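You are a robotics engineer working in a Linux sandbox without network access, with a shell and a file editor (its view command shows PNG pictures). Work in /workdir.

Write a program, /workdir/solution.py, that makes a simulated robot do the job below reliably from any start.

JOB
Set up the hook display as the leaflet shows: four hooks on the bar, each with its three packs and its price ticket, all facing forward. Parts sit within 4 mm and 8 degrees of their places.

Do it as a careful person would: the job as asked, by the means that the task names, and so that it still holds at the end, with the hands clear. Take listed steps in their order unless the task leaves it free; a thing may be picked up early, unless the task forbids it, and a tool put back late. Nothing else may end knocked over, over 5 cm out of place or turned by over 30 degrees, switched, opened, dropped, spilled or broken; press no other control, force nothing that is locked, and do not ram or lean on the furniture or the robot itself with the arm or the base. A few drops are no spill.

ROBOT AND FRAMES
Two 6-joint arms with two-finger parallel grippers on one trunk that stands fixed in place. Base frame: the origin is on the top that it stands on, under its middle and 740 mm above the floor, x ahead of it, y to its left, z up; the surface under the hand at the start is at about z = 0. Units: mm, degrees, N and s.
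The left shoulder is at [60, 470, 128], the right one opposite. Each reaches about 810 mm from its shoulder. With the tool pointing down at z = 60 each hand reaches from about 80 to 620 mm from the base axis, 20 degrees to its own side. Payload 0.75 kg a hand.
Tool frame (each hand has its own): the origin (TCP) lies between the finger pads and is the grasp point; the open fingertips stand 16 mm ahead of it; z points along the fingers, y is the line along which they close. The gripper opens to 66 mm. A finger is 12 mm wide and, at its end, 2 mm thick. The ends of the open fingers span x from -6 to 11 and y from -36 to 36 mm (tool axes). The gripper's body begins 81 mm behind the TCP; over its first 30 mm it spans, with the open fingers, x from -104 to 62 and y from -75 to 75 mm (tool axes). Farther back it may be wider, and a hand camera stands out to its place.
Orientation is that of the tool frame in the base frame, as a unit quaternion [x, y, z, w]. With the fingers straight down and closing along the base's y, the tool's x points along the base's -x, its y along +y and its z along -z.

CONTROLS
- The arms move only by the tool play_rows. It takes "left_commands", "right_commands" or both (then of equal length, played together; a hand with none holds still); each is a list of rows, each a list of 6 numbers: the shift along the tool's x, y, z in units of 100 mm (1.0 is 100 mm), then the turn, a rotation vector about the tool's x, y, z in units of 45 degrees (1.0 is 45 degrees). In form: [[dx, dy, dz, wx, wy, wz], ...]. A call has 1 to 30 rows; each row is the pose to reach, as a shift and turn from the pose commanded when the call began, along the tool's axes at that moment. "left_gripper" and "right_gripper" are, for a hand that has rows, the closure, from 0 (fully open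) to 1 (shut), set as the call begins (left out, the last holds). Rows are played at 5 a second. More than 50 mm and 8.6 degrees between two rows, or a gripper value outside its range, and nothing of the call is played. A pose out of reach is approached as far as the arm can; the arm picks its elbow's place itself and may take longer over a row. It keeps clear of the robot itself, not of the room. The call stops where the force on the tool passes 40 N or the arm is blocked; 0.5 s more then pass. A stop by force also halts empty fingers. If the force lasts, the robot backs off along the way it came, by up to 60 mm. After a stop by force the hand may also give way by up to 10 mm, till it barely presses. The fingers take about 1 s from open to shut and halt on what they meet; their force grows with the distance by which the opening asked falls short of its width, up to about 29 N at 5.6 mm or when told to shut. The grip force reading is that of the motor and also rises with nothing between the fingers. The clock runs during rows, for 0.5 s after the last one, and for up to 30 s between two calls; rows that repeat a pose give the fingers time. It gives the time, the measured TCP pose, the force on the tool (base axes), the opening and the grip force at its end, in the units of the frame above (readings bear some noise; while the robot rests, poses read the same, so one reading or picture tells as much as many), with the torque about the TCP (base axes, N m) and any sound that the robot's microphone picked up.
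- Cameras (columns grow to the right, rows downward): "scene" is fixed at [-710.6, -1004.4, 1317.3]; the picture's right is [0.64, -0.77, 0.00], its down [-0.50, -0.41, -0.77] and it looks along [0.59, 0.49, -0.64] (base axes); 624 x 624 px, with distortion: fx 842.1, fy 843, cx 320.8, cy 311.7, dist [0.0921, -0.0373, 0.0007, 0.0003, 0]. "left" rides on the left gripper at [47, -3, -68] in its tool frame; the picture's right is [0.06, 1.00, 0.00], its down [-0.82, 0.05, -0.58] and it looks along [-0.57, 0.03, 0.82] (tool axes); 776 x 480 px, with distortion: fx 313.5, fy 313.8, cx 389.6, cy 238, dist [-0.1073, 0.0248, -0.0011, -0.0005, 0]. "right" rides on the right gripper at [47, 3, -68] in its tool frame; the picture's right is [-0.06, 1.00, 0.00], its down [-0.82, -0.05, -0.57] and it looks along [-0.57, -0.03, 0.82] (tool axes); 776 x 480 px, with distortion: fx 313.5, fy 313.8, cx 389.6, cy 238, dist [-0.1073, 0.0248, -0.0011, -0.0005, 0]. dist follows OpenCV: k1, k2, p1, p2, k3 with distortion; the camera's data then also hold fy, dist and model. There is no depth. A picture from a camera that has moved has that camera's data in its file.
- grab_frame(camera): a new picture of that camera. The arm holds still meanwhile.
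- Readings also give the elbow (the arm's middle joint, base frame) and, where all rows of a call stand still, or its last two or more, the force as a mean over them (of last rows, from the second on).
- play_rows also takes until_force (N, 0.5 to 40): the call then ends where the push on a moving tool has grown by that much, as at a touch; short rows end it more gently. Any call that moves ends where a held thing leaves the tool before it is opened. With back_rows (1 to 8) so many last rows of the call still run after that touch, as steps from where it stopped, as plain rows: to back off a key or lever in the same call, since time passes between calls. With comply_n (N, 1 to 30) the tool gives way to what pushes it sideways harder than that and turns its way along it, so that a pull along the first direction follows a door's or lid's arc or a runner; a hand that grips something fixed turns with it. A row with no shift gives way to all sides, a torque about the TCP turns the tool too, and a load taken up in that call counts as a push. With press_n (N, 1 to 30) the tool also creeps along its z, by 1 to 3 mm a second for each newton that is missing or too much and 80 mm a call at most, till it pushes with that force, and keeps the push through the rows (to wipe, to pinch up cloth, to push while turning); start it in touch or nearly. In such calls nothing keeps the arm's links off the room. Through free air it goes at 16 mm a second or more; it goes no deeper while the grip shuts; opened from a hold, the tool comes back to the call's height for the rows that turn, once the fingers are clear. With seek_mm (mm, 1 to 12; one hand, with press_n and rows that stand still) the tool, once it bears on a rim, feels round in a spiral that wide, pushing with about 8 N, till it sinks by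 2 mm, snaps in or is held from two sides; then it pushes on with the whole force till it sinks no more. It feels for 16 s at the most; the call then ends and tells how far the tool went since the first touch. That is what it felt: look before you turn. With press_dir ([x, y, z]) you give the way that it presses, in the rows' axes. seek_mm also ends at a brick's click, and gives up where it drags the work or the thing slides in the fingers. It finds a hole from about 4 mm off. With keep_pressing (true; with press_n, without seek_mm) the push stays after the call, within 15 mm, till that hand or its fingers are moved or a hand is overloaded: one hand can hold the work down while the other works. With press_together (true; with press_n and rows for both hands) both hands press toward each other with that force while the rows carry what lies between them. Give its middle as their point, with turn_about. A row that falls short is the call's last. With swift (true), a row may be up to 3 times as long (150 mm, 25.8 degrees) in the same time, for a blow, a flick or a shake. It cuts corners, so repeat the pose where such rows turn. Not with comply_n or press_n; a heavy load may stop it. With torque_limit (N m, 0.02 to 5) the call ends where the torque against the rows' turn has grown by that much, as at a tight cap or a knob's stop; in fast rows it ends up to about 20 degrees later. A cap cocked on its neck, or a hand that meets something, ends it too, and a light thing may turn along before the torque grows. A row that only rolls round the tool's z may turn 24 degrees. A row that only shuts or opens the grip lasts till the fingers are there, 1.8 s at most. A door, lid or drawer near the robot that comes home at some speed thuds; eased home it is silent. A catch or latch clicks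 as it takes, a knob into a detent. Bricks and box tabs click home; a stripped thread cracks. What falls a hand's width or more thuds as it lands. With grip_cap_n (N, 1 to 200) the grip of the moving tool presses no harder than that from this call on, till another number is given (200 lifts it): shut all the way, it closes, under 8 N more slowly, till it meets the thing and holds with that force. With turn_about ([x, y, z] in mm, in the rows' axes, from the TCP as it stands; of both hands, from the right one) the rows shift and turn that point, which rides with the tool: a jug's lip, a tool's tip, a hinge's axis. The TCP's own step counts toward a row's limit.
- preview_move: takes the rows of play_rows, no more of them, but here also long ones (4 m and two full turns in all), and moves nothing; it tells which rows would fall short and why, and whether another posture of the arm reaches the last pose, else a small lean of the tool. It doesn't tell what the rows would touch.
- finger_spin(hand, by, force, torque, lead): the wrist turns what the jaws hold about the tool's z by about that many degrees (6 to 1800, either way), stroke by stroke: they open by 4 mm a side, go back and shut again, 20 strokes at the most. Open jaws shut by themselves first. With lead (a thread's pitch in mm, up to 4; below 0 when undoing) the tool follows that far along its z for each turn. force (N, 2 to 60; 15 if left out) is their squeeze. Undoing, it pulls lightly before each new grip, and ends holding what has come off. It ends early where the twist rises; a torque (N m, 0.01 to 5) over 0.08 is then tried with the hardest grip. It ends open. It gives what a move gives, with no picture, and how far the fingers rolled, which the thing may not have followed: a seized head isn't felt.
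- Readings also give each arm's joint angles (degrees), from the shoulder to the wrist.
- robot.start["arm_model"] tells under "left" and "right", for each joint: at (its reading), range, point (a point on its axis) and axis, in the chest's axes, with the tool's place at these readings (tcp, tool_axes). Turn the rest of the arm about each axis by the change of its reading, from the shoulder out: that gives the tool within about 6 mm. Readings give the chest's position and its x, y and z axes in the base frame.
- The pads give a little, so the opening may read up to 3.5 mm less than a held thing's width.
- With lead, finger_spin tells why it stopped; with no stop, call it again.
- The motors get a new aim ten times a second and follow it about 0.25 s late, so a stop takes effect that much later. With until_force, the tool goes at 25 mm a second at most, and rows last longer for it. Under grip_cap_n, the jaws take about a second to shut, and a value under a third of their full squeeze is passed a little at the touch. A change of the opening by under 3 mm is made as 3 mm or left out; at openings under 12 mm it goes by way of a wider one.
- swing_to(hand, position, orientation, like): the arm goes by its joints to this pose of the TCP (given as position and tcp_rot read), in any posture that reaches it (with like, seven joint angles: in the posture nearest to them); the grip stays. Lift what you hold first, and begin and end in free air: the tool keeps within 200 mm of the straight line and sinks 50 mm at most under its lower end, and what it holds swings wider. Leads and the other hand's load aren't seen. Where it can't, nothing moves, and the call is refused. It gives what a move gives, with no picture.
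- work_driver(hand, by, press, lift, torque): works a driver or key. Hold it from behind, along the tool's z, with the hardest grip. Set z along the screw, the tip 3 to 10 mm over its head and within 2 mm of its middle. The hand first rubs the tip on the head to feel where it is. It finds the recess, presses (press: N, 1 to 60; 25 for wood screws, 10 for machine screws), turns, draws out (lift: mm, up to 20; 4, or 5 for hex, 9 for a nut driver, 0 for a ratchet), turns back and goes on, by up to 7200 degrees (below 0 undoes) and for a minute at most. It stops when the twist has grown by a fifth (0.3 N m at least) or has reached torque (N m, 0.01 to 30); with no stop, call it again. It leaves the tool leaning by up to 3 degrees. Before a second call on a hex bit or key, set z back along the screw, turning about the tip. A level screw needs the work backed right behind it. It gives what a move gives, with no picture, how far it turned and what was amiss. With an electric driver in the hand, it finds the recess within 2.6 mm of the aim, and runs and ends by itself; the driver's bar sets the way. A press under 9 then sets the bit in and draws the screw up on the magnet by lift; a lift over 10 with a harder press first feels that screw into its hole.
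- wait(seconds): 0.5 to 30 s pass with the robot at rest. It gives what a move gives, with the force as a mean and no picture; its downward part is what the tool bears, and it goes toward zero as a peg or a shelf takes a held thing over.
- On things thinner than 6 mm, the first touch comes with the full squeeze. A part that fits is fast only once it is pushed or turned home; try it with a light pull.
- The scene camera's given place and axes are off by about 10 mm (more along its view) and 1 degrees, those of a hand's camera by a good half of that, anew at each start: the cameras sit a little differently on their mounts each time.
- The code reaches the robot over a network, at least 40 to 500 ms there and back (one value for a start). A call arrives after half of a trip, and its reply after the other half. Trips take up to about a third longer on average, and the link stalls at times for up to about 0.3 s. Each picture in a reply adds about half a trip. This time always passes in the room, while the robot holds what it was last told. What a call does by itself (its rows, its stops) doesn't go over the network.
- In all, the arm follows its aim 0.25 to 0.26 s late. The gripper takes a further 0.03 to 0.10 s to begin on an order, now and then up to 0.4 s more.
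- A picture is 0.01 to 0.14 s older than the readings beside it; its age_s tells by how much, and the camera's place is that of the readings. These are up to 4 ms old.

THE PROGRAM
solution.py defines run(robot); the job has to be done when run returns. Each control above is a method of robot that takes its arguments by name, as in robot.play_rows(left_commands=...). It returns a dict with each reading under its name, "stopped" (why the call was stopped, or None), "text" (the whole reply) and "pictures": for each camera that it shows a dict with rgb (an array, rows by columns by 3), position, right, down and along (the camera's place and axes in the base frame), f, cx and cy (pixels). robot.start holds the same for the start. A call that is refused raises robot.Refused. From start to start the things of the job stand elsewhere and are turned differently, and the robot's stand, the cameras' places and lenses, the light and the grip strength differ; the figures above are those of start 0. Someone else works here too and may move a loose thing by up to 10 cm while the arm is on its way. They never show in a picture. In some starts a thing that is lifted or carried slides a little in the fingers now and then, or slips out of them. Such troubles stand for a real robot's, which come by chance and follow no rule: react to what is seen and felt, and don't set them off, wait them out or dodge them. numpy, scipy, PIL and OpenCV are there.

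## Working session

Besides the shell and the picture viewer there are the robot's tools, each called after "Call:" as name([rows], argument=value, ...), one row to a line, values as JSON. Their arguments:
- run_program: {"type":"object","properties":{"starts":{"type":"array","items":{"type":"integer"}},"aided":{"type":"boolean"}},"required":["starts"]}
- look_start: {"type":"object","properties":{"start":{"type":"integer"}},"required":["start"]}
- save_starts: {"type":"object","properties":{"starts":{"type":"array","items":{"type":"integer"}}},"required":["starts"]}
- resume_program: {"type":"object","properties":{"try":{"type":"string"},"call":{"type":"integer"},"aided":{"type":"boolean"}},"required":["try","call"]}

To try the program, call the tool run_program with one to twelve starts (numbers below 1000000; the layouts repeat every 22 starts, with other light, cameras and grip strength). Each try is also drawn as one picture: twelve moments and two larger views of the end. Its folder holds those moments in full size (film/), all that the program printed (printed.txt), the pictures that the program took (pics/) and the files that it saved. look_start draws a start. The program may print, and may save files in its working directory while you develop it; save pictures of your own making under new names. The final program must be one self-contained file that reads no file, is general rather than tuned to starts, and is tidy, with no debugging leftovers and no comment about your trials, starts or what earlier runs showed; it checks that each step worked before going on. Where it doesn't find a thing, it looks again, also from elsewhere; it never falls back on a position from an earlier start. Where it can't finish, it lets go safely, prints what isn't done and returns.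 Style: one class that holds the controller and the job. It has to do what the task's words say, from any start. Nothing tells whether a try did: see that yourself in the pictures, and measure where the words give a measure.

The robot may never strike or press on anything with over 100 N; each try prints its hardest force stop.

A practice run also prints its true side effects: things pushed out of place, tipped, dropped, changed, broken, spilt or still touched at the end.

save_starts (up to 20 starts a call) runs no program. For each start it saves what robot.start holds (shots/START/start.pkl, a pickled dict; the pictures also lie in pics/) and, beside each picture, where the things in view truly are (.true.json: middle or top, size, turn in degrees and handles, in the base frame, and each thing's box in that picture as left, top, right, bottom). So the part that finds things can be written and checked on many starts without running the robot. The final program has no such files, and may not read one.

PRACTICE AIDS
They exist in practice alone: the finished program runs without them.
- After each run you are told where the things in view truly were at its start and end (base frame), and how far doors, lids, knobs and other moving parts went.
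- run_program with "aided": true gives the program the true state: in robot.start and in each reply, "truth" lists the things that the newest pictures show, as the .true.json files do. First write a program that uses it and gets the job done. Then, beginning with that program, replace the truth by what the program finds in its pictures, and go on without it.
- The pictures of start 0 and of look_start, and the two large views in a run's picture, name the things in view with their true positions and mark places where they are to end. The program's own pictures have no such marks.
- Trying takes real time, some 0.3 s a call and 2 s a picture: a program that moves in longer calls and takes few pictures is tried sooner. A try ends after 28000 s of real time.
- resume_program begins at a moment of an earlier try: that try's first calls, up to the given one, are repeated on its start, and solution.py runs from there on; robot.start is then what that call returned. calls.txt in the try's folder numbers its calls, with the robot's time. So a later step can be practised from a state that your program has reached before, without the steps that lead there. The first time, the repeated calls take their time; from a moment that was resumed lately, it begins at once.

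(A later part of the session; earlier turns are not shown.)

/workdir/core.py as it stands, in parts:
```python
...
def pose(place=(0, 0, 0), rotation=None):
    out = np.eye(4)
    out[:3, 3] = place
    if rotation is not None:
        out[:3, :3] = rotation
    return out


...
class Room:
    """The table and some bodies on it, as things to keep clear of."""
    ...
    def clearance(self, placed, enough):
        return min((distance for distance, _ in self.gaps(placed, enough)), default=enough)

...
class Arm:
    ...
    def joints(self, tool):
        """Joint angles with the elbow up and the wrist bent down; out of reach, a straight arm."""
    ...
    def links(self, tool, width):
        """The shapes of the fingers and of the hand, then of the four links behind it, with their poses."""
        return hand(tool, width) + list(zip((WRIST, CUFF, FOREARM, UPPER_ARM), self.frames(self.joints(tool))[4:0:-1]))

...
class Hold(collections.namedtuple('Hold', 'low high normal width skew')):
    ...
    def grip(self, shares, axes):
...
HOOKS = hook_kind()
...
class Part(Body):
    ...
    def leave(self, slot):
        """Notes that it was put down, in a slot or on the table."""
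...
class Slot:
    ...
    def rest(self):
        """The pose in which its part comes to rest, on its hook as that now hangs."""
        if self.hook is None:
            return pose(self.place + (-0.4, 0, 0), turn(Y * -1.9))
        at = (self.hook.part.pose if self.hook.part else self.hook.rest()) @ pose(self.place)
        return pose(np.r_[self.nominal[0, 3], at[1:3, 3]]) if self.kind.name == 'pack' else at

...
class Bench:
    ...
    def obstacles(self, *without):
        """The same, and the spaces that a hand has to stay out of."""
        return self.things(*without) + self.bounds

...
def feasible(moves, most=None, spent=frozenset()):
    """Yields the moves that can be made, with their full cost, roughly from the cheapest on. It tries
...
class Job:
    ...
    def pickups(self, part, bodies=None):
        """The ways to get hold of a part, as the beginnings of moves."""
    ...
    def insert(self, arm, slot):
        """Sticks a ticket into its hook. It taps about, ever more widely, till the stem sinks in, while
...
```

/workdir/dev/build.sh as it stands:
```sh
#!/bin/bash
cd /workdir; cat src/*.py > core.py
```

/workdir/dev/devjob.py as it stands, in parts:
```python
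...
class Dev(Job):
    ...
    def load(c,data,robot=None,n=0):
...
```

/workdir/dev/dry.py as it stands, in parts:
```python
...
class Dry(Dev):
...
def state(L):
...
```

```bash
cd /workdir; mkdir -p tmp/dryold; cp -p tmp/dry[0-9]*.txt tmp/dryold/; for L in $(seq 0 21); do echo -n "$L:$(grep -c MOVE tmp/dryold/dry$L.txt) "; done; echo; export OMP_NUM_THREADS=1 OPENBLAS_NUM_THREADS=1; (echo 12 15 9 0 1 2 4 5 6 7 8 10 11 13 14 16 17 18 20 21 | tr ' ' '\n' | timeout 570 xargs -P2 -I{} sh -c 'timeout 300 python dev/dry.py {} 2>&1 | tail -1')
```

```text
0:30 1:30 2:31 3:10 4:31 5:29 6:27 7:29 8:33 9:30 10:31 11:31 12:29 13:29 14:28 15:30 16:28 17:31 18:31 19:10 20:27 21:30 
12 moves 21 rows 3384 looks 124 cpu 52 undone ['blue pack 3', 'green ticket', 'blue ticket'] parts 19
9 moves 29 rows 4735 looks 183 cpu 69 undone [] parts 20
15 moves 31 rows 5004 looks 188 cpu 142 undone [] parts 20
0 moves 30 rows 4890 looks 188 cpu 44 undone [] parts 20
2 moves 31 rows 5098 looks 193 cpu 91 undone [] parts 20
1 moves 30 rows 4704 looks 188 cpu 132 undone [] parts 20
5 moves 29 rows 4734 looks 184 cpu 45 undone [] parts 20
4 moves 30 rows 4859 looks 188 cpu 92 undone [] parts 20
6 moves 29 rows 4833 looks 184 cpu 87 undone [] parts 20
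7 moves 30 rows 4847 looks 189 cpu 79 undone [] parts 20
8 moves 32 rows 4943 looks 197 cpu 57 undone [] parts 20
10 moves 29 rows 4660 looks 183 cpu 85 undone [] parts 20
11 moves 31 rows 4959 looks 188 cpu 74 undone [] parts 20
13 moves 29 rows 4774 looks 183 cpu 46 undone [] parts 20
```

```bash
cd /workdir; pkill -f dev/dry.py; cat > tmp/c12.py <<'E'
import sys; sys.path.insert(0,'/workdir/dev')
from dry import *
s=Dry.load(state(12)); B=s.bench
h=min(B.parts,key=lambda p:np.linalg.norm(p.middle-(621,313,23))); print(B.origin,h.middle,len(B.parts))
for p,sl in zip([p for p in B.parts if p.kind is HOOKS and p is not h],B.steps[0][:2]): p.pose=sl.rest(); p.leave(sl)
for m in sorted(itertools.islice(feasible(s.pickups(h)),12),key=lambda m:m.cost):
    t=h.pose@m.grip.tool; print(round(m.cost,2),round(m.grip.cost,2),m.arm.joints(t),[round(Room(B.obstacles(h)).clearance([l],40)) for l in m.arm.links(t,38)[2:]])
E
python tmp/c12.py; grep -E "MOVE" tmp/dry12.txt | head -8 | cut -c1-170; tail -3 tmp/dryold/dry12.txt | cut -c1-150; ls -l tmp/dryold/dry12.txt
```

```text
[425.6  75.2   0. ] [612.5 305.2  23. ] 19
0.28 0.28 [-17.7  55.9  43.4  -0.9  85.9 -16.9] [40, 40, 36, 40, 40]
0.31 0.2 [-17.2  61.2  34.   -2.2  94.8 -16.4] [28, 40, 33, 37, 40]
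0.37 0.37 [-18.3  51.5  51.3   0.6  77.6 -17.6] [38, 40, 37, 40, 40]
0.45 0.45 [-18.9  47.6  58.3   2.3  69.7 -18.8] [30, 40, 34, 40, 40]
0.53 0.53 [-19.5  44.2  64.7   4.3  62.  -20.4] [22, 40, 30, 40, 40]
0.62 0.62 [-20.2  41.3  70.6   6.8  54.5 -22.6] [16, 32, 23, 40, 40]
0.87 0.87 [-18.3  51.7  51.7   0.6  76.9 -17.6] [33, 40, 34, 40, 40]
0.96 0.7 [-20.9  38.7  76.1  10.   47.1 -25.7] [10, 18, 16, 40, 40]
1.17 1.17 [ -18.1   51.    53.1    0.6   76.2 -107.5] [39, 40, 34, 40, 40]
1.17 1.12 [-20.3  41.5  71.2   6.8  53.7 -22.8] [12, 30, 19, 40, 40]
1.22 1.08 [ -23.6   55.9   45.5   14.4   85.  -114.8] [39, 40, 17, 34, 40]
1.53 1.28 [-24.   56.5  44.7  14.4  85.4  64.8] [39, 40, 16, 32, 40]
[c22] MOVE left yellow pack [257.9 135.3  56.3] -> [220.6  45.2  81.7] cost 0.6 approach [ 0.3  0.  -1. ] closing [0. 1. 0.] plan 20.9s
[c24] MOVE left green pack [330.4  51.3  51.2] -> [120.6  45.2  71.7] cost 0.8 approach [ 0.  0. -1.] closing [0. 1. 0.] plan 2.2s
[c28] MOVE left hook [564.1  74.5  15.9] -> [253.6 374.4  31.2] cost 6.1 approach [ 0.  -0.4 -0.9] closing [-1.  0. -0.] plan 2.7s
[c29] MOVE left hook [270.6 420.2  16.7] -> hook 2 cost 2.0 approach [ 0.2  0.  -1. ] closing [0. 1. 0.] plan 0.4s
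[c30] MOVE left hook [180.  324.3  23.1] -> hook 1 cost 2.0 approach [ 0.  0. -1.] closing [0. 1. 0.] plan 0.3s
[c30] MOVE left hook [303.3 606.7  23.1] -> hook 3 cost 3.0 approach [ 0.5  0.  -0.9] closing [-0. -1. -0.] plan 0.3s
[c32] MOVE left hook [612.5 305.2  23. ] -> [  49.4 -148.9   31.2] cost 4.2 approach [ 0.2  0.  -1. ] closing [-0. -1. -0.] plan 0.8s
[c33] MOVE right hook [  70.6 -104.8   16.7] -> hook 4 cost 4.3 approach [ 0.3  0.  -0.9] closing [-0. -1. -0.] plan 0.3s
[c45] MOVE left green ticket [228.5   8.2 214.8] -> green ticket cost 0.3 approach [ 0.  -0.3 -0.9] closing [1. 0. 0.] plan 0.0s
[c47] MOVE right blue ticket [ 402.2 -241.7   27.4] -> [176.1  42.5 217.3] HANDOVER cost 2.2 approach [ 0.   0.8 -0.6] closing [1. 0. 0.] plan 1.3s
[c48] MOVE left blue ticket [174.3  44.1 227. ] -> blue ticket cost 0.3 approach [ 0.  -0.3 -0.9] closing [1. 0. 0.] plan 0.0s
-rw-r--r-- 1 agent agent 3748 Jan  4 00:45 tmp/dryold/dry12.txt
```

```bash
cd /workdir; pgrep -f dev/ ; dev/build.sh; cp core.py solution.py; rm -rf src_v13; cp -r src src_v13; cp solution.py old/solution_v13.py; diff old/solution_v12.py solution.py
```

```text
1357
21417
21418
1839,1840c1839,1841
<         """The room that the arm has along some poses: 1 is ample, below 0 too little."""
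<         least, before = 11.0, None
---
>         """The room that the arm has along some poses: 1 is ample, below 0 too little. The forearm,
>         whose place is less certain than the hand's, wants twice as much."""
>         least, before = 1.0, None
1845,1848c1846,1851
<             least, before = room.clearance(arm.links(tool, width), least), joints
<             if least < needed:
<                 return -1
<         return (least - needed) / (11 - needed)
---
>             links, before = arm.links(tool, width), joints
>             for group, spare in ((links[:4] + links[6:], 11 - needed), (links[4:6], 22 - needed)):
>                 least = (room.clearance(group, needed + least * spare) - needed) / spare
>                 if least < 0:
>                     return -1
>         return least
2630,2631c2633,2635
<         """Draws the load free along its way up. One that does not come along is left where it was."""
<         part, tools = arm.load, [shifted(arm.tool, (at - way[-1])[:3, 3]) for at in way[::-1]]
---
>         """Draws the load free along its way up. One that does not come along is left where it was,
>         unless it has slid in the fingers: going back down would then press it onto the table."""
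>         part, grip, tools = arm.load, arm.grip, [shifted(arm.tool, (at - way[-1])[:3, 3]) for at in way[::-1]]
2637c2641
<             if arm.load:
---
>             if arm.load and arm.grip is grip:
```

Call:
run_program(starts=[190,191,192,193,194,195,196,197,198,199,200,202])

```text
start 190: the program ran to its end; ended at 1576 s after 783 calls; force stops 0; side effects: none; picture: runs/059_start190/film.png
truly, at the start (base frame, mm): display hook middle [438.0, 346.0, 50.0], turned 89.0 degrees; green price ticket middle [362.0, -478.0, 27.0], turned -90.0 degrees; scourer pack middle [268.0, -496.0, 52.0], turned 1.0 degrees; scourer pack middle [306.0, -18.0, 52.0], turned 142.0 degrees; scourer pack middle [212.0, -278.0, 52.0], turned -70.0 degrees; display hook middle [592.0, 259.0, 23.0], turned 1.0 degrees; blue price ticket middle [362.0, -382.0, 27.0], turned -90.0 degrees; rim block pack middle [231.0, 279.0, 62.0], turned 143.0 degrees; rim block pack middle [200.0, -545.0, 62.0], turned 53.0 degrees; rim block pack middle [76.0, 69.0, 62.0], turned -143.0 degrees; display hook middle [252.0, 441.0, 23.0], turned -150.0 degrees; red price ticket middle [418.0, -478.0, 27.0], turned -90.0 degrees; lint sheet pack middle [217.0, -155.0, 67.0], turned -20.0 degrees; lint sheet pack middle [174.0, 35.0, 67.0], turned 111.0 degrees; lint sheet pack middle [592.0, 384.0, 67.0], turned -85.0 degrees; display hook middle [353.0, 327.0, 23.0], turned 168.0 degrees
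truly, at the end (base frame, mm): display hook middle [334.0, -20.0, 196.0], turned -90.0 degrees; green price ticket middle [383.0, 70.0, 232.0], turned -89.0 degrees; scourer pack middle [330.0, 70.0, 147.0], turned -90.0 degrees; scourer pack middle [360.0, 70.0, 147.0], turned -90.0 degrees; scourer pack middle [304.0, 70.0, 147.0], turned -90.0 degrees; display hook middle [334.0, -110.0, 196.0], turned -90.0 degrees; blue price ticket middle [383.0, -20.0, 232.0], turned -90.0 degrees; rim block pack middle [332.0, -20.0, 137.0], turned -90.0 degrees; rim block pack middle [360.0, -20.0, 137.0], turned -90.0 degrees; rim block pack middle [305.0, -20.0, 137.0], turned -90.0 degrees; display hook middle [334.0, -199.0, 196.0], turned -90.0 degrees; red price ticket middle [384.0, -110.0, 232.0], turned -89.0 degrees; lint sheet pack middle [361.0, -110.0, 132.0], turned -90.0 degrees; lint sheet pack middle [333.0, -110.0, 132.0], turned -90.0 degrees; lint sheet pack middle [305.0, -110.0, 132.0], turned -90.0 degrees; display hook middle [334.0, 71.0, 196.0], turned -90.0 degrees
Setback: a hook slipped out of the left hand.
Setback: a blue pack slid in the right hand.
Setback: a yellow ticket slipped out of the right hand.
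Setback: the fingers missed a yellow ticket.
The display is set up.

start 191: the program ran to its end; ended at 1511 s after 764 calls; force stops 0; side effects: none; picture: runs/059_start191/film.png
truly, at the start (base frame, mm): display hook middle [173.0, 375.0, 23.0], turned -83.0 degrees; green price ticket middle [412.0, -428.0, 27.0], turned -90.0 degrees; scourer pack middle [-32.0, -340.0, 52.0], turned 1.0 degrees; scourer pack middle [142.0, 70.0, 52.0], turned 99.0 degrees; scourer pack middle [375.0, -21.0, 52.0], turned -70.0 degrees; display hook middle [494.0, 321.0, 23.0], turned 76.0 degrees; blue price ticket middle [412.0, -332.0, 27.0], turned -90.0 degrees; rim block pack middle [386.0, 82.0, 62.0], turned 50.0 degrees; rim block pack middle [248.0, -36.0, 62.0], turned 172.0 degrees; rim block pack middle [340.0, 384.0, 62.0], turned -102.0 degrees; display hook middle [420.0, 501.0, 23.0], turned 156.0 degrees; red price ticket middle [468.0, -428.0, 27.0], turned -90.0 degrees; lint sheet pack middle [232.0, -274.0, 67.0], turned 172.0 degrees; lint sheet pack middle [79.0, 311.0, 67.0], turned 99.0 degrees; lint sheet pack middle [522.0, 190.0, 67.0], turned -161.0 degrees; display hook middle [261.0, 61.0, 23.0], turned -1.0 degrees
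truly, at the end (base frame, mm): display hook middle [384.0, -151.0, 196.0], turned -90.0 degrees; green price ticket middle [433.0, 120.0, 232.0], turned -89.0 degrees; scourer pack middle [355.0, 120.0, 147.0], turned -90.0 degrees; scourer pack middle [410.0, 120.0, 147.0], turned -90.0 degrees; scourer pack middle [383.0, 120.0, 147.0], turned -90.0 degrees; display hook middle [384.0, 30.0, 196.0], turned -90.0 degrees; blue price ticket middle [433.0, 30.0, 232.0], turned -89.0 degrees; rim block pack middle [382.0, 30.0, 137.0], turned -90.0 degrees; rim block pack middle [354.0, 30.0, 137.0], turned -90.0 degrees; rim block pack middle [408.0, 30.0, 137.0], turned -90.0 degrees; display hook middle [384.0, 120.0, 196.0], turned -90.0 degrees; red price ticket middle [433.0, -59.0, 232.0], turned -90.0 degrees; lint sheet pack middle [410.0, -60.0, 132.0], turned -90.0 degrees; lint sheet pack middle [353.0, -60.0, 132.0], turned -90.0 degrees; lint sheet pack middle [382.0, -60.0, 132.0], turned -90.0 degrees; display hook middle [384.0, -60.0, 196.0], turned -90.0 degrees
Setback: a hook is not where it was.
Setback: a hook is not where it was.
The display is set up.

start 192: the program ran to its end; ended at 1343 s after 775 calls; force stops 0; side effects: none; picture: runs/059_start192/film.png
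truly, at the start (base frame, mm): display hook middle [512.0, 446.0, 23.0], turned 62.0 degrees; green price ticket middle [412.0, -528.0, 27.0], turned -90.0 degrees; scourer pack middle [224.0, -406.0, 13.0], turned 70.0 degrees; scourer pack middle [213.0, -44.0, 52.0], turned -160.0 degrees; scourer pack middle [248.0, -289.0, 52.0], turned -84.0 degrees; display hook middle [560.0, -47.0, 23.0], turned -135.0 degrees; blue price ticket middle [412.0, -432.0, 27.0], turned -90.0 degrees; rim block pack middle [524.0, 263.0, 62.0], turned 20.0 degrees; rim block pack middle [354.0, -164.0, 62.0], turned 2.0 degrees; rim block pack middle [350.0, 214.0, 62.0], turned 25.0 degrees; display hook middle [232.0, 415.0, 23.0], turned -143.0 degrees; red price ticket middle [468.0, -528.0, 27.0], turned -90.0 degrees; lint sheet pack middle [280.0, -609.0, 67.0], turned 31.0 degrees; lint sheet pack middle [370.0, 143.0, 67.0], turned 42.0 degrees; lint sheet pack middle [140.0, 281.0, 67.0], turned 151.0 degrees; display hook middle [355.0, -67.0, 23.0], turned -121.0 degrees
truly, at the end (base frame, mm): display hook middle [384.0, -70.0, 196.0], turned -90.0 degrees; green price ticket middle [433.0, 19.0, 232.0], turned -89.0 degrees; scourer pack middle [355.0, 20.0, 147.0], turned -90.0 degrees; scourer pack middle [382.0, 20.0, 147.0], turned -90.0 degrees; scourer pack middle [411.0, 20.0, 147.0], turned -89.0 degrees; display hook middle [384.0, -249.0, 196.0], turned -90.0 degrees; blue price ticket middle [433.0, -70.0, 232.0], turned -90.0 degrees; rim block pack middle [352.0, -70.0, 137.0], turned -90.0 degrees; rim block pack middle [410.0, -71.0, 137.0], turned -90.0 degrees; rim block pack middle [381.0, -73.0, 137.0], turned -90.0 degrees; display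 hook middle [384.0, 20.0, 196.0], turned -90.0 degrees; red price ticket middle [433.0, -160.0, 232.0], turned -91.0 degrees; lint sheet pack middle [409.0, -160.0, 132.0], turned -90.0 degrees; lint sheet pack middle [383.0, -160.0, 132.0], turned -90.0 degrees; lint sheet pack middle [354.0, -160.0, 132.0], turned -91.0 degrees; display hook middle [384.0, -160.0, 196.0], turned -90.0 degrees
The display is set up.

start 193: the program ran to its end; ended at 1528 s after 782 calls; force stops 0; side effects: none; picture: runs/059_start193/film.png
truly, at the start (base frame, mm): display hook middle [636.0, 323.0, 23.0], turned 180.0 degrees; green price ticket middle [412.0, -528.0, 27.0], turned -90.0 degrees; scourer pack middle [615.0, 89.0, 52.0], turned -43.0 degrees; scourer pack middle [331.0, -512.0, 52.0], turned -89.0 degrees; display hook middle [131.0, 290.0, 23.0], turned -50.0 degrees; blue price ticket middle [412.0, -432.0, 27.0], turned -90.0 degrees; rim block pack middle [454.0, 336.0, 62.0], turned 51.0 degrees; rim block pack middle [362.0, 7.0, 62.0], turned 100.0 degrees; rim block pack middle [358.0, 333.0, 62.0], turned -12.0 degrees; display hook middle [284.0, 404.0, 23.0], turned -89.0 degrees; red price ticket middle [468.0, -528.0, 27.0], turned -90.0 degrees; lint sheet pack middle [319.0, -173.0, 67.0], turned -116.0 degrees; lint sheet pack middle [294.0, -38.0, 67.0], turned -154.0 degrees; lint sheet pack middle [237.0, 297.0, 67.0], turned 61.0 degrees; display hook middle [544.0, 242.0, 23.0], turned 32.0 degrees; yellow price ticket middle [468.0, -432.0, 27.0], turned -90.0 degrees
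truly, at the end (base frame, mm): display hook middle [384.0, -160.0, 196.0], turned -90.0 degrees; green price ticket middle [433.0, 18.0, 232.0], turned -90.0 degrees; scourer pack middle [409.0, 18.0, 147.0], turned -90.0 degrees; scourer pack middle [355.0, 18.0, 147.0], turned -90.0 degrees; scourer pack middle [382.0, 18.0, 147.0], turned -90.0 degrees; display hook middle [384.0, 18.0, 196.0], turned -90.0 degrees; blue price ticket middle [433.0, -71.0, 232.0], turned -91.0 degrees; rim block pack middle [354.0, -71.0, 137.0], turned -90.0 degrees; rim block pack middle [410.0, -71.0, 137.0], turned -90.0 degrees; rim block pack middle [382.0, -71.0, 137.0], turned -90.0 degrees; display hook middle [384.0, -249.0, 196.0], turned -90.0 degrees; red price ticket middle [433.0, -160.0, 232.0], turned -91.0 degrees; lint sheet pack middle [408.0, -160.0, 132.0], turned -90.0 degrees; lint sheet pack middle [382.0, -160.0, 132.0], turned -90.0 degrees; lint sheet pack middle [354.0, -160.0, 132.0], turned -90.0 degrees; display hook middle [384.0, -71.0, 196.0], turned -90.0 degrees
The display is set up.

start 194: the program ran to its end; ended at 1699 s after 882 calls; force stops 0; side effects: none; picture: runs/059_start194/film.png
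truly, at the start (base frame, mm): display hook middle [415.0, 420.0, 23.0], turned 162.0 degrees; green price ticket middle [412.0, -528.0, 27.0], turned -90.0 degrees; scourer pack middle [169.0, -63.0, 52.0], turned -26.0 degrees; scourer pack middle [343.0, -78.0, 52.0], turned -177.0 degrees; scourer pack middle [89.0, -199.0, 52.0], turned 38.0 degrees; display hook middle [259.0, 433.0, 23.0], turned -134.0 degrees; blue price ticket middle [412.0, -432.0, 27.0], turned -90.0 degrees; rim block pack middle [515.0, -96.0, 62.0], turned 104.0 degrees; rim block pack middle [340.0, -171.0, 62.0], turned -70.0 degrees; rim block pack middle [266.0, 237.0, 62.0], turned 58.0 degrees; display hook middle [292.0, -58.0, 13.0], turned 159.0 degrees; red price ticket middle [468.0, -528.0, 27.0], turned -90.0 degrees; lint sheet pack middle [321.0, -518.0, 67.0], turned -14.0 degrees; lint sheet pack middle [655.0, 261.0, 67.0], turned -39.0 degrees; lint sheet pack middle [164.0, 217.0, 67.0], turned -137.0 degrees; display hook middle [618.0, -84.0, 23.0], turned 22.0 degrees
truly, at the end (base frame, mm): display hook middle [384.0, 18.0, 196.0], turned -90.0 degrees; green price ticket middle [432.0, 18.0, 232.0], turned -90.0 degrees; scourer pack middle [382.0, 18.0, 147.0], turned -90.0 degrees; scourer pack middle [355.0, 18.0, 147.0], turned -90.0 degrees; scourer pack middle [411.0, 18.0, 147.0], turned -90.0 degrees; display hook middle [384.0, -160.0, 196.0], turned -90.0 degrees; blue price ticket middle [433.0, -69.0, 232.0], turned -91.0 degrees; rim block pack middle [382.0, -70.0, 137.0], turned -90.0 degrees; rim block pack middle [410.0, -70.0, 137.0], turned -90.0 degrees; rim block pack middle [354.0, -70.0, 137.0], turned -90.0 degrees; display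 hook middle [384.0, -70.0, 196.0], turned -90.0 degrees; lint sheet pack middle [411.0, -160.0, 132.0], turned -90.0 degrees; lint sheet pack middle [355.0, -160.0, 132.0], turned -90.0 degrees; lint sheet pack middle [382.0, -160.0, 132.0], turned -90.0 degrees; display hook middle [384.0, -249.0, 196.0], turned -90.0 degrees; yellow price ticket middle [434.0, -249.0, 232.0], turned -91.0 degrees
The display is set up.

start 195: the program ran to its end; ended at 1728 s after 853 calls; force stops 0; side effects: none; picture: runs/059_start195/film.png
truly, at the start (base frame, mm): display hook middle [453.0, 449.0, 23.0], turned 175.0 degrees; green price ticket middle [412.0, -378.0, 27.0], turned -90.0 degrees; scourer pack middle [293.0, -281.0, 52.0], turned 155.0 degrees; scourer pack middle [306.0, 169.0, 52.0], turned -47.0 degrees; scourer pack middle [273.0, 39.0, 52.0], turned 53.0 degrees; display hook middle [212.0, 452.0, 23.0], turned 168.0 degrees; blue price ticket middle [412.0, -282.0, 27.0], turned -90.0 degrees; rim block pack middle [646.0, 260.0, 62.0], turned 128.0 degrees; rim block pack middle [178.0, -192.0, 62.0], turned 111.0 degrees; rim block pack middle [411.0, 341.0, 62.0], turned 38.0 degrees; display hook middle [422.0, 222.0, 56.0], turned 79.0 degrees; red price ticket middle [468.0, -378.0, 27.0], turned -90.0 degrees; lint sheet pack middle [347.0, -17.0, 67.0], turned 180.0 degrees; lint sheet pack middle [236.0, 279.0, 67.0], turned -179.0 degrees; lint sheet pack middle [553.0, 447.0, 67.0], turned 168.0 degrees; display hook middle [340.0, 421.0, 23.0], turned -71.0 degrees
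truly, at the end (base frame, mm): display hook middle [384.0, -10.0, 196.0], turned -90.0 degrees; green price ticket middle [433.0, 170.0, 232.0], turned -90.0 degrees; scourer pack middle [355.0, 170.0, 147.0], turned -90.0 degrees; scourer pack middle [411.0, 170.0, 147.0], turned -90.0 degrees; scourer pack middle [382.0, 170.0, 147.0], turned -89.0 degrees; display hook middle [384.0, 80.0, 196.0], turned -90.0 degrees; blue price ticket middle [433.0, 79.0, 232.0], turned -90.0 degrees; rim block pack middle [354.0, 80.0, 137.0], turned -90.0 degrees; rim block pack middle [383.0, 80.0, 137.0], turned -90.0 degrees; rim block pack middle [412.0, 80.0, 137.0], turned -90.0 degrees; display hook middle [422.0, 222.0, 56.0], turned 79.0 degrees; red price ticket middle [433.0, -10.0, 232.0], turned -90.0 degrees; lint sheet pack middle [354.0, -10.0, 132.0], turned -90.0 degrees; lint sheet pack middle [409.0, -10.0, 132.0], turned -90.0 degrees; lint sheet pack middle [383.0, -10.0, 132.0], turned -90.0 degrees; display hook middle [384.0, 170.0, 196.0], turned -90.0 degrees
Setback: the hand no longer fits at a hook.
Setback: the hand no longer fits at a hook.
Setback: a hook is not where it was.
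Not done: hook 4, yellow pack 1, yellow pack 2, yellow pack 3, yellow ticket.

start 196: the program ran to its end; ended at 1431 s after 730 calls; force stops 0; side effects: none; picture: runs/059_start196/film.png
truly, at the start (base frame, mm): display hook middle [253.0, 240.0, 23.0], turned -40.0 degrees; green price ticket middle [412.0, -478.0, 27.0], turned -90.0 degrees; scourer pack middle [150.0, -218.0, 52.0], turned 96.0 degrees; scourer pack middle [57.0, 279.0, 52.0], turned -59.0 degrees; scourer pack middle [329.0, -394.0, 52.0], turned -69.0 degrees; display hook middle [235.0, 412.0, 23.0], turned -85.0 degrees; blue price ticket middle [412.0, -382.0, 27.0], turned -90.0 degrees; rim block pack middle [250.0, 14.0, 62.0], turned 176.0 degrees; rim block pack middle [264.0, -310.0, 62.0], turned 77.0 degrees; rim block pack middle [454.0, 400.0, 62.0], turned 175.0 degrees; display hook middle [413.0, 269.0, 23.0], turned 58.0 degrees; red price ticket middle [468.0, -478.0, 27.0], turned -90.0 degrees; lint sheet pack middle [379.0, -595.0, 67.0], turned 176.0 degrees; lint sheet pack middle [141.0, 79.0, 67.0], turned -130.0 degrees; lint sheet pack middle [573.0, 471.0, 67.0], turned 31.0 degrees; display hook middle [638.0, 227.0, 23.0], turned 89.0 degrees
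truly, at the end (base frame, mm): display hook middle [384.0, -19.0, 196.0], turned -90.0 degrees; green price ticket middle [433.0, 68.0, 232.0], turned -89.0 degrees; scourer pack middle [354.0, 68.0, 147.0], turned -90.0 degrees; scourer pack middle [411.0, 68.0, 147.0], turned -90.0 degrees; scourer pack middle [382.0, 68.0, 147.0], turned -90.0 degrees; display hook middle [384.0, 68.0, 196.0], turned -90.0 degrees; blue price ticket middle [433.0, -18.0, 232.0], turned -91.0 degrees; rim block pack middle [383.0, -19.0, 137.0], turned -90.0 degrees; rim block pack middle [411.0, -19.0, 137.0], turned -90.0 degrees; rim block pack middle [353.0, -19.0, 137.0], turned -90.0 degrees; display hook middle [384.0, -198.0, 196.0], turned -90.0 degrees; red price ticket middle [433.0, -110.0, 232.0], turned -91.0 degrees; lint sheet pack middle [410.0, -110.0, 132.0], turned -90.0 degrees; lint sheet pack middle [384.0, -110.0, 132.0], turned -90.0 degrees; lint sheet pack middle [355.0, -110.0, 132.0], turned -90.0 degrees; display hook middle [384.0, -110.0, 196.0], turned -90.0 degrees
Setback: the hand no longer fits at a hook.
The display is set up.

start 197: the program ran to its end; ended at 1598 s after 897 calls; force stops 0; side effects: none; picture: runs/059_start197/film.png
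truly, at the start (base frame, mm): display hook middle [320.0, 531.0, 23.0], turned 109.0 degrees; green price ticket middle [412.0, -328.0, 27.0], turned -90.0 degrees; scourer pack middle [188.0, -50.0, 52.0], turned 103.0 degrees; scourer pack middle [377.0, 78.0, 52.0], turned -172.0 degrees; scourer pack middle [240.0, -391.0, 52.0], turned -152.0 degrees; display hook middle [647.0, 513.0, 23.0], turned 24.0 degrees; blue price ticket middle [412.0, -232.0, 27.0], turned -90.0 degrees; rim block pack middle [207.0, 32.0, 62.0], turned 44.0 degrees; rim block pack middle [290.0, -197.0, 62.0], turned 157.0 degrees; rim block pack middle [442.0, 532.0, 62.0], turned 150.0 degrees; display hook middle [357.0, 410.0, 23.0], turned -71.0 degrees; red price ticket middle [468.0, -328.0, 27.0], turned -90.0 degrees; lint sheet pack middle [341.0, -291.0, 67.0], turned 27.0 degrees; lint sheet pack middle [203.0, 122.0, 67.0], turned -56.0 degrees; display hook middle [317.0, 652.0, 23.0], turned 145.0 degrees; yellow price ticket middle [468.0, -232.0, 27.0], turned -90.0 degrees
truly, at the end (base frame, mm): display hook middle [384.0, -51.0, 196.0], turned -90.0 degrees; green price ticket middle [433.0, 220.0, 232.0], turned -89.0 degrees; scourer pack middle [382.0, 220.0, 147.0], turned -90.0 degrees; scourer pack middle [410.0, 220.0, 147.0], turned -90.0 degrees; scourer pack middle [355.0, 220.0, 147.0], turned -90.0 degrees; display hook middle [384.0, 40.0, 196.0], turned -90.0 degrees; blue price ticket middle [433.0, 128.0, 232.0], turned -90.0 degrees; rim block pack middle [383.0, 129.0, 137.0], turned -90.0 degrees; rim block pack middle [354.0, 129.0, 137.0], turned -90.0 degrees; rim block pack middle [409.0, 129.0, 137.0], turned -90.0 degrees;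 display hook middle [384.0, 220.0, 196.0], turned -90.0 degrees; red price ticket middle [433.0, 40.0, 232.0], turned -91.0 degrees; lint sheet pack middle [382.0, 40.0, 132.0], turned -90.0 degrees; lint sheet pack middle [355.0, 40.0, 132.0], turned -90.0 degrees; lint sheet pack middle [409.0, 40.0, 132.0], turned -90.0 degrees; display hook middle [384.0, 128.0, 196.0], turned -90.0 degrees
Setback: the fingers missed a yellow pack.
Warning: the left forearm leant on something, up to 5 N.
Setback: the yellow pack cannot be put down as it is held.
Setback: a hook slipped out of the left hand.
Setback: a hook is not where it was.
Setback: a hook slipped out of the left hand.
Setback: a yellow pack slid in the left hand.
The display is set up.

start 198: the program ran to its end; ended at 1353 s after 751 calls; force stops 0; side effects: none; picture: runs/059_start198/film.png
truly, at the start (base frame, mm): display hook middle [604.0, 237.0, 23.0], turned -105.0 degrees; green price ticket middle [412.0, -428.0, 27.0], turned -90.0 degrees; scourer pack middle [70.0, -324.0, 52.0], turned -51.0 degrees; scourer pack middle [161.0, -34.0, 52.0], turned -92.0 degrees; scourer pack middle [202.0, -127.0, 52.0], turned 69.0 degrees; display hook middle [269.0, 310.0, 23.0], turned 23.0 degrees; blue price ticket middle [412.0, -332.0, 27.0], turned -90.0 degrees; rim block pack middle [361.0, 434.0, 62.0], turned 140.0 degrees; rim block pack middle [339.0, 0.0, 62.0], turned 133.0 degrees; rim block pack middle [259.0, 432.0, 62.0], turned 94.0 degrees; display hook middle [77.0, 172.0, 23.0], turned -74.0 degrees; red price ticket middle [468.0, -428.0, 27.0], turned -90.0 degrees; lint sheet pack middle [248.0, -274.0, 67.0], turned -112.0 degrees; lint sheet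 pack middle [153.0, 322.0, 67.0], turned -76.0 degrees; lint sheet pack middle [425.0, 407.0, 67.0], turned 55.0 degrees; display hook middle [302.0, 99.0, 23.0], turned 38.0 degrees
truly, at the end (base frame, mm): display hook middle [384.0, 29.0, 196.0], turned -90.0 degrees; green price ticket middle [433.0, 119.0, 232.0], turned -90.0 degrees; scourer pack middle [382.0, 119.0, 147.0], turned -90.0 degrees; scourer pack middle [409.0, 119.0, 147.0], turned -90.0 degrees; scourer pack middle [355.0, 119.0, 147.0], turned -90.0 degrees; display hook middle [384.0, -60.0, 196.0], turned -90.0 degrees; blue price ticket middle [433.0, 29.0, 232.0], turned -90.0 degrees; rim block pack middle [354.0, 29.0, 137.0], turned -90.0 degrees; rim block pack middle [409.0, 29.0, 137.0], turned -90.0 degrees; rim block pack middle [382.0, 29.0, 137.0], turned -90.0 degrees; display hook middle [384.0, -151.0, 196.0], turned -90.0 degrees; red price ticket middle [433.0, -61.0, 232.0], turned -91.0 degrees; lint sheet pack middle [410.0, -60.0, 132.0], turned -90.0 degrees; lint sheet pack middle [381.0, -60.0, 132.0], turned -90.0 degrees; lint sheet pack middle [354.0, -60.0, 132.0], turned -90.0 degrees; display hook middle [384.0, 119.0, 196.0], turned -90.0 degrees
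The display is set up.

start 199: the program ran to its end; ended at 1322 s after 779 calls; force stops 0; side effects: none; picture: runs/059_start199/film.png
truly, at the start (base frame, mm): display hook middle [320.0, 439.0, 23.0], turned -81.0 degrees; green price ticket middle [362.0, -378.0, 27.0], turned -90.0 degrees; scourer pack middle [320.0, -93.0, 52.0], turned 78.0 degrees; scourer pack middle [618.0, 314.0, 52.0], turned -78.0 degrees; scourer pack middle [185.0, -135.0, 52.0], turned 164.0 degrees; display hook middle [593.0, 441.0, 23.0], turned 37.0 degrees; blue price ticket middle [362.0, -282.0, 27.0], turned -90.0 degrees; rim block pack middle [291.0, 81.0, 62.0], turned 120.0 degrees; rim block pack middle [336.0, -13.0, 62.0], turned 71.0 degrees; rim block pack middle [279.0, 352.0, 62.0], turned 118.0 degrees; display hook middle [67.0, 287.0, 23.0], turned -172.0 degrees; red price ticket middle [418.0, -378.0, 27.0], turned -90.0 degrees; lint sheet pack middle [179.0, -361.0, 67.0], turned 74.0 degrees; lint sheet pack middle [239.0, -63.0, 67.0], turned -138.0 degrees; lint sheet pack middle [194.0, 570.0, 67.0], turned -150.0 degrees; display hook middle [553.0, 214.0, 23.0], turned 82.0 degrees
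truly, at the end (base frame, mm): display hook middle [334.0, 79.0, 196.0], turned -90.0 degrees; green price ticket middle [384.0, 170.0, 232.0], turned -89.0 degrees; scourer pack middle [331.0, 170.0, 147.0], turned -90.0 degrees; scourer pack middle [360.0, 170.0, 147.0], turned -90.0 degrees; scourer pack middle [304.0, 170.0, 147.0], turned -90.0 degrees; display hook middle [334.0, 170.0, 196.0], turned -90.0 degrees; blue price ticket middle [383.0, 78.0, 232.0], turned -89.0 degrees; rim block pack middle [303.0, 79.0, 137.0], turned -90.0 degrees; rim block pack middle [361.0, 79.0, 137.0], turned -90.0 degrees; rim block pack middle [330.0, 79.0, 137.0], turned -90.0 degrees; display hook middle [334.0, -98.0, 196.0], turned -90.0 degrees; red price ticket middle [383.0, -9.0, 232.0], turned -90.0 degrees; lint sheet pack middle [303.0, -10.0, 132.0], turned -90.0 degrees; lint sheet pack middle [360.0, -10.0, 132.0], turned -90.0 degrees; lint sheet pack middle [333.0, -10.0, 132.0], turned -90.0 degrees; display hook middle [334.0, -10.0, 196.0], turned -90.0 degrees
The display is set up.

start 200: the program ran to its end; ended at 1719 s after 875 calls; force stops 0; side effects: none; picture: runs/059_start200/film.png
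truly, at the start (base frame, mm): display hook middle [235.0, 391.0, 23.0], turned 110.0 degrees; green price ticket middle [412.0, -428.0, 27.0], turned -90.0 degrees; scourer pack middle [228.0, -83.0, 52.0], turned -132.0 degrees; scourer pack middle [173.0, 72.0, 52.0], turned 144.0 degrees; scourer pack middle [156.0, -113.0, 52.0], turned -72.0 degrees; display hook middle [632.0, 121.0, 23.0], turned 26.0 degrees; blue price ticket middle [412.0, -332.0, 27.0], turned -90.0 degrees; rim block pack middle [339.0, 345.0, 62.0], turned -117.0 degrees; rim block pack middle [268.0, 23.0, 62.0], turned 168.0 degrees; rim block pack middle [403.0, 296.0, 62.0], turned -116.0 degrees; display hook middle [389.0, -23.0, 23.0], turned -132.0 degrees; red price ticket middle [468.0, -428.0, 27.0], turned -90.0 degrees; lint sheet pack middle [336.0, -483.0, 67.0], turned 67.0 degrees; lint sheet pack middle [201.0, 153.0, 67.0], turned 164.0 degrees; lint sheet pack middle [590.0, 267.0, 67.0], turned -105.0 degrees; display hook middle [509.0, 26.0, 23.0], turned 18.0 degrees
truly, at the end (base frame, mm): display hook middle [384.0, 29.0, 196.0], turned -90.0 degrees; green price ticket middle [434.0, 120.0, 232.0], turned -89.0 degrees; scourer pack middle [383.0, 120.0, 147.0], turned -90.0 degrees; scourer pack middle [410.0, 120.0, 147.0], turned -90.0 degrees; scourer pack middle [355.0, 120.0, 147.0], turned -90.0 degrees; display hook middle [384.0, -149.0, 196.0], turned -90.0 degrees; blue price ticket middle [433.0, 29.0, 232.0], turned -89.0 degrees; rim block pack middle [381.0, 29.0, 137.0], turned -90.0 degrees; rim block pack middle [410.0, 29.0, 137.0], turned -90.0 degrees; rim block pack middle [354.0, 29.0, 137.0], turned -90.0 degrees; display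 hook middle [384.0, 120.0, 196.0], turned -90.0 degrees; red price ticket middle [433.0, -58.0, 232.0], turned -91.0 degrees; lint sheet pack middle [410.0, -59.0, 132.0], turned -90.0 degrees; lint sheet pack middle [355.0, -59.0, 132.0], turned -90.0 degrees; lint sheet pack middle [382.0, -59.0, 132.0], turned -90.0 degrees; display hook middle [384.0, -59.0, 196.0], turned -90.0 degrees
Setback: a hook is not where it was.
Setback: a hook slipped out of the left hand.
The display is set up.

start 202: the program ran to its end; ended at 1411 s after 728 calls; force stops 0; side effects: none; picture: runs/059_start202/film.png
truly, at the start (base frame, mm): display hook middle [429.0, 436.0, 23.0], turned 68.0 degrees; green price ticket middle [362.0, -478.0, 27.0], turned -90.0 degrees; scourer pack middle [317.0, -372.0, 52.0], turned -114.0 degrees; scourer pack middle [263.0, 303.0, 52.0], turned 105.0 degrees; scourer pack middle [215.0, -72.0, 52.0], turned -27.0 degrees; display hook middle [445.0, 343.0, 23.0], turned 79.0 degrees; blue price ticket middle [362.0, -382.0, 27.0], turned -90.0 degrees; rim block pack middle [315.0, -110.0, 62.0], turned -111.0 degrees; rim block pack middle [236.0, -609.0, 62.0], turned 103.0 degrees; rim block pack middle [204.0, 381.0, 62.0], turned -30.0 degrees; display hook middle [522.0, 241.0, 15.0], turned 78.0 degrees; red price ticket middle [418.0, -478.0, 27.0], turned -90.0 degrees; lint sheet pack middle [312.0, -193.0, 67.0], turned 122.0 degrees; lint sheet pack middle [184.0, 252.0, 67.0], turned 84.0 degrees; lint sheet pack middle [80.0, 253.0, 67.0], turned 121.0 degrees; display hook middle [596.0, -88.0, 23.0], turned 158.0 degrees
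truly, at the end (base frame, mm): display hook middle [334.0, 69.0, 196.0], turned -90.0 degrees; green price ticket middle [383.0, 69.0, 232.0], turned -89.0 degrees; scourer pack middle [305.0, 69.0, 147.0], turned -90.0 degrees; scourer pack middle [332.0, 69.0, 147.0], turned -90.0 degrees; scourer pack middle [360.0, 70.0, 147.0], turned -90.0 degrees; display hook middle [334.0, -19.0, 196.0], turned -90.0 degrees; blue price ticket middle [382.0, -18.0, 232.0], turned -90.0 degrees; rim block pack middle [304.0, -19.0, 137.0], turned -90.0 degrees; rim block pack middle [360.0, -19.0, 137.0], turned -90.0 degrees; rim block pack middle [332.0, -19.0, 137.0], turned -90.0 degrees; display hook middle [334.0, -109.0, 196.0], turned -90.0 degrees; red price ticket middle [383.0, -109.0, 232.0], turned -91.0 degrees; lint sheet pack middle [360.0, -109.0, 132.0], turned -90.0 degrees; lint sheet pack middle [304.0, -109.0, 132.0], turned -90.0 degrees; lint sheet pack middle [331.0, -109.0, 132.0], turned -90.0 degrees; display hook middle [334.0, -199.0, 196.0], turned -90.0 degrees
Setback: a red pack slipped out of the left hand.
The display is set up.
```

```bash
cd /workdir; cmp solution.py old/solution_v13.py && cmp solution.py runs/059_start202/solution.py && echo same; python dev/yel.py runs/059_start190 runs/059_start191 runs/059_start192 runs/059_start193 runs/059_start194 runs/059_start196; cp tmp/m.jpg tmp/yelA.jpg; python dev/yel.py runs/059_start197 runs/059_start198 runs/059_start199 runs/059_start200 runs/059_start202; cp tmp/m.jpg tmp/yelB.jpg
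```

```text
same
```

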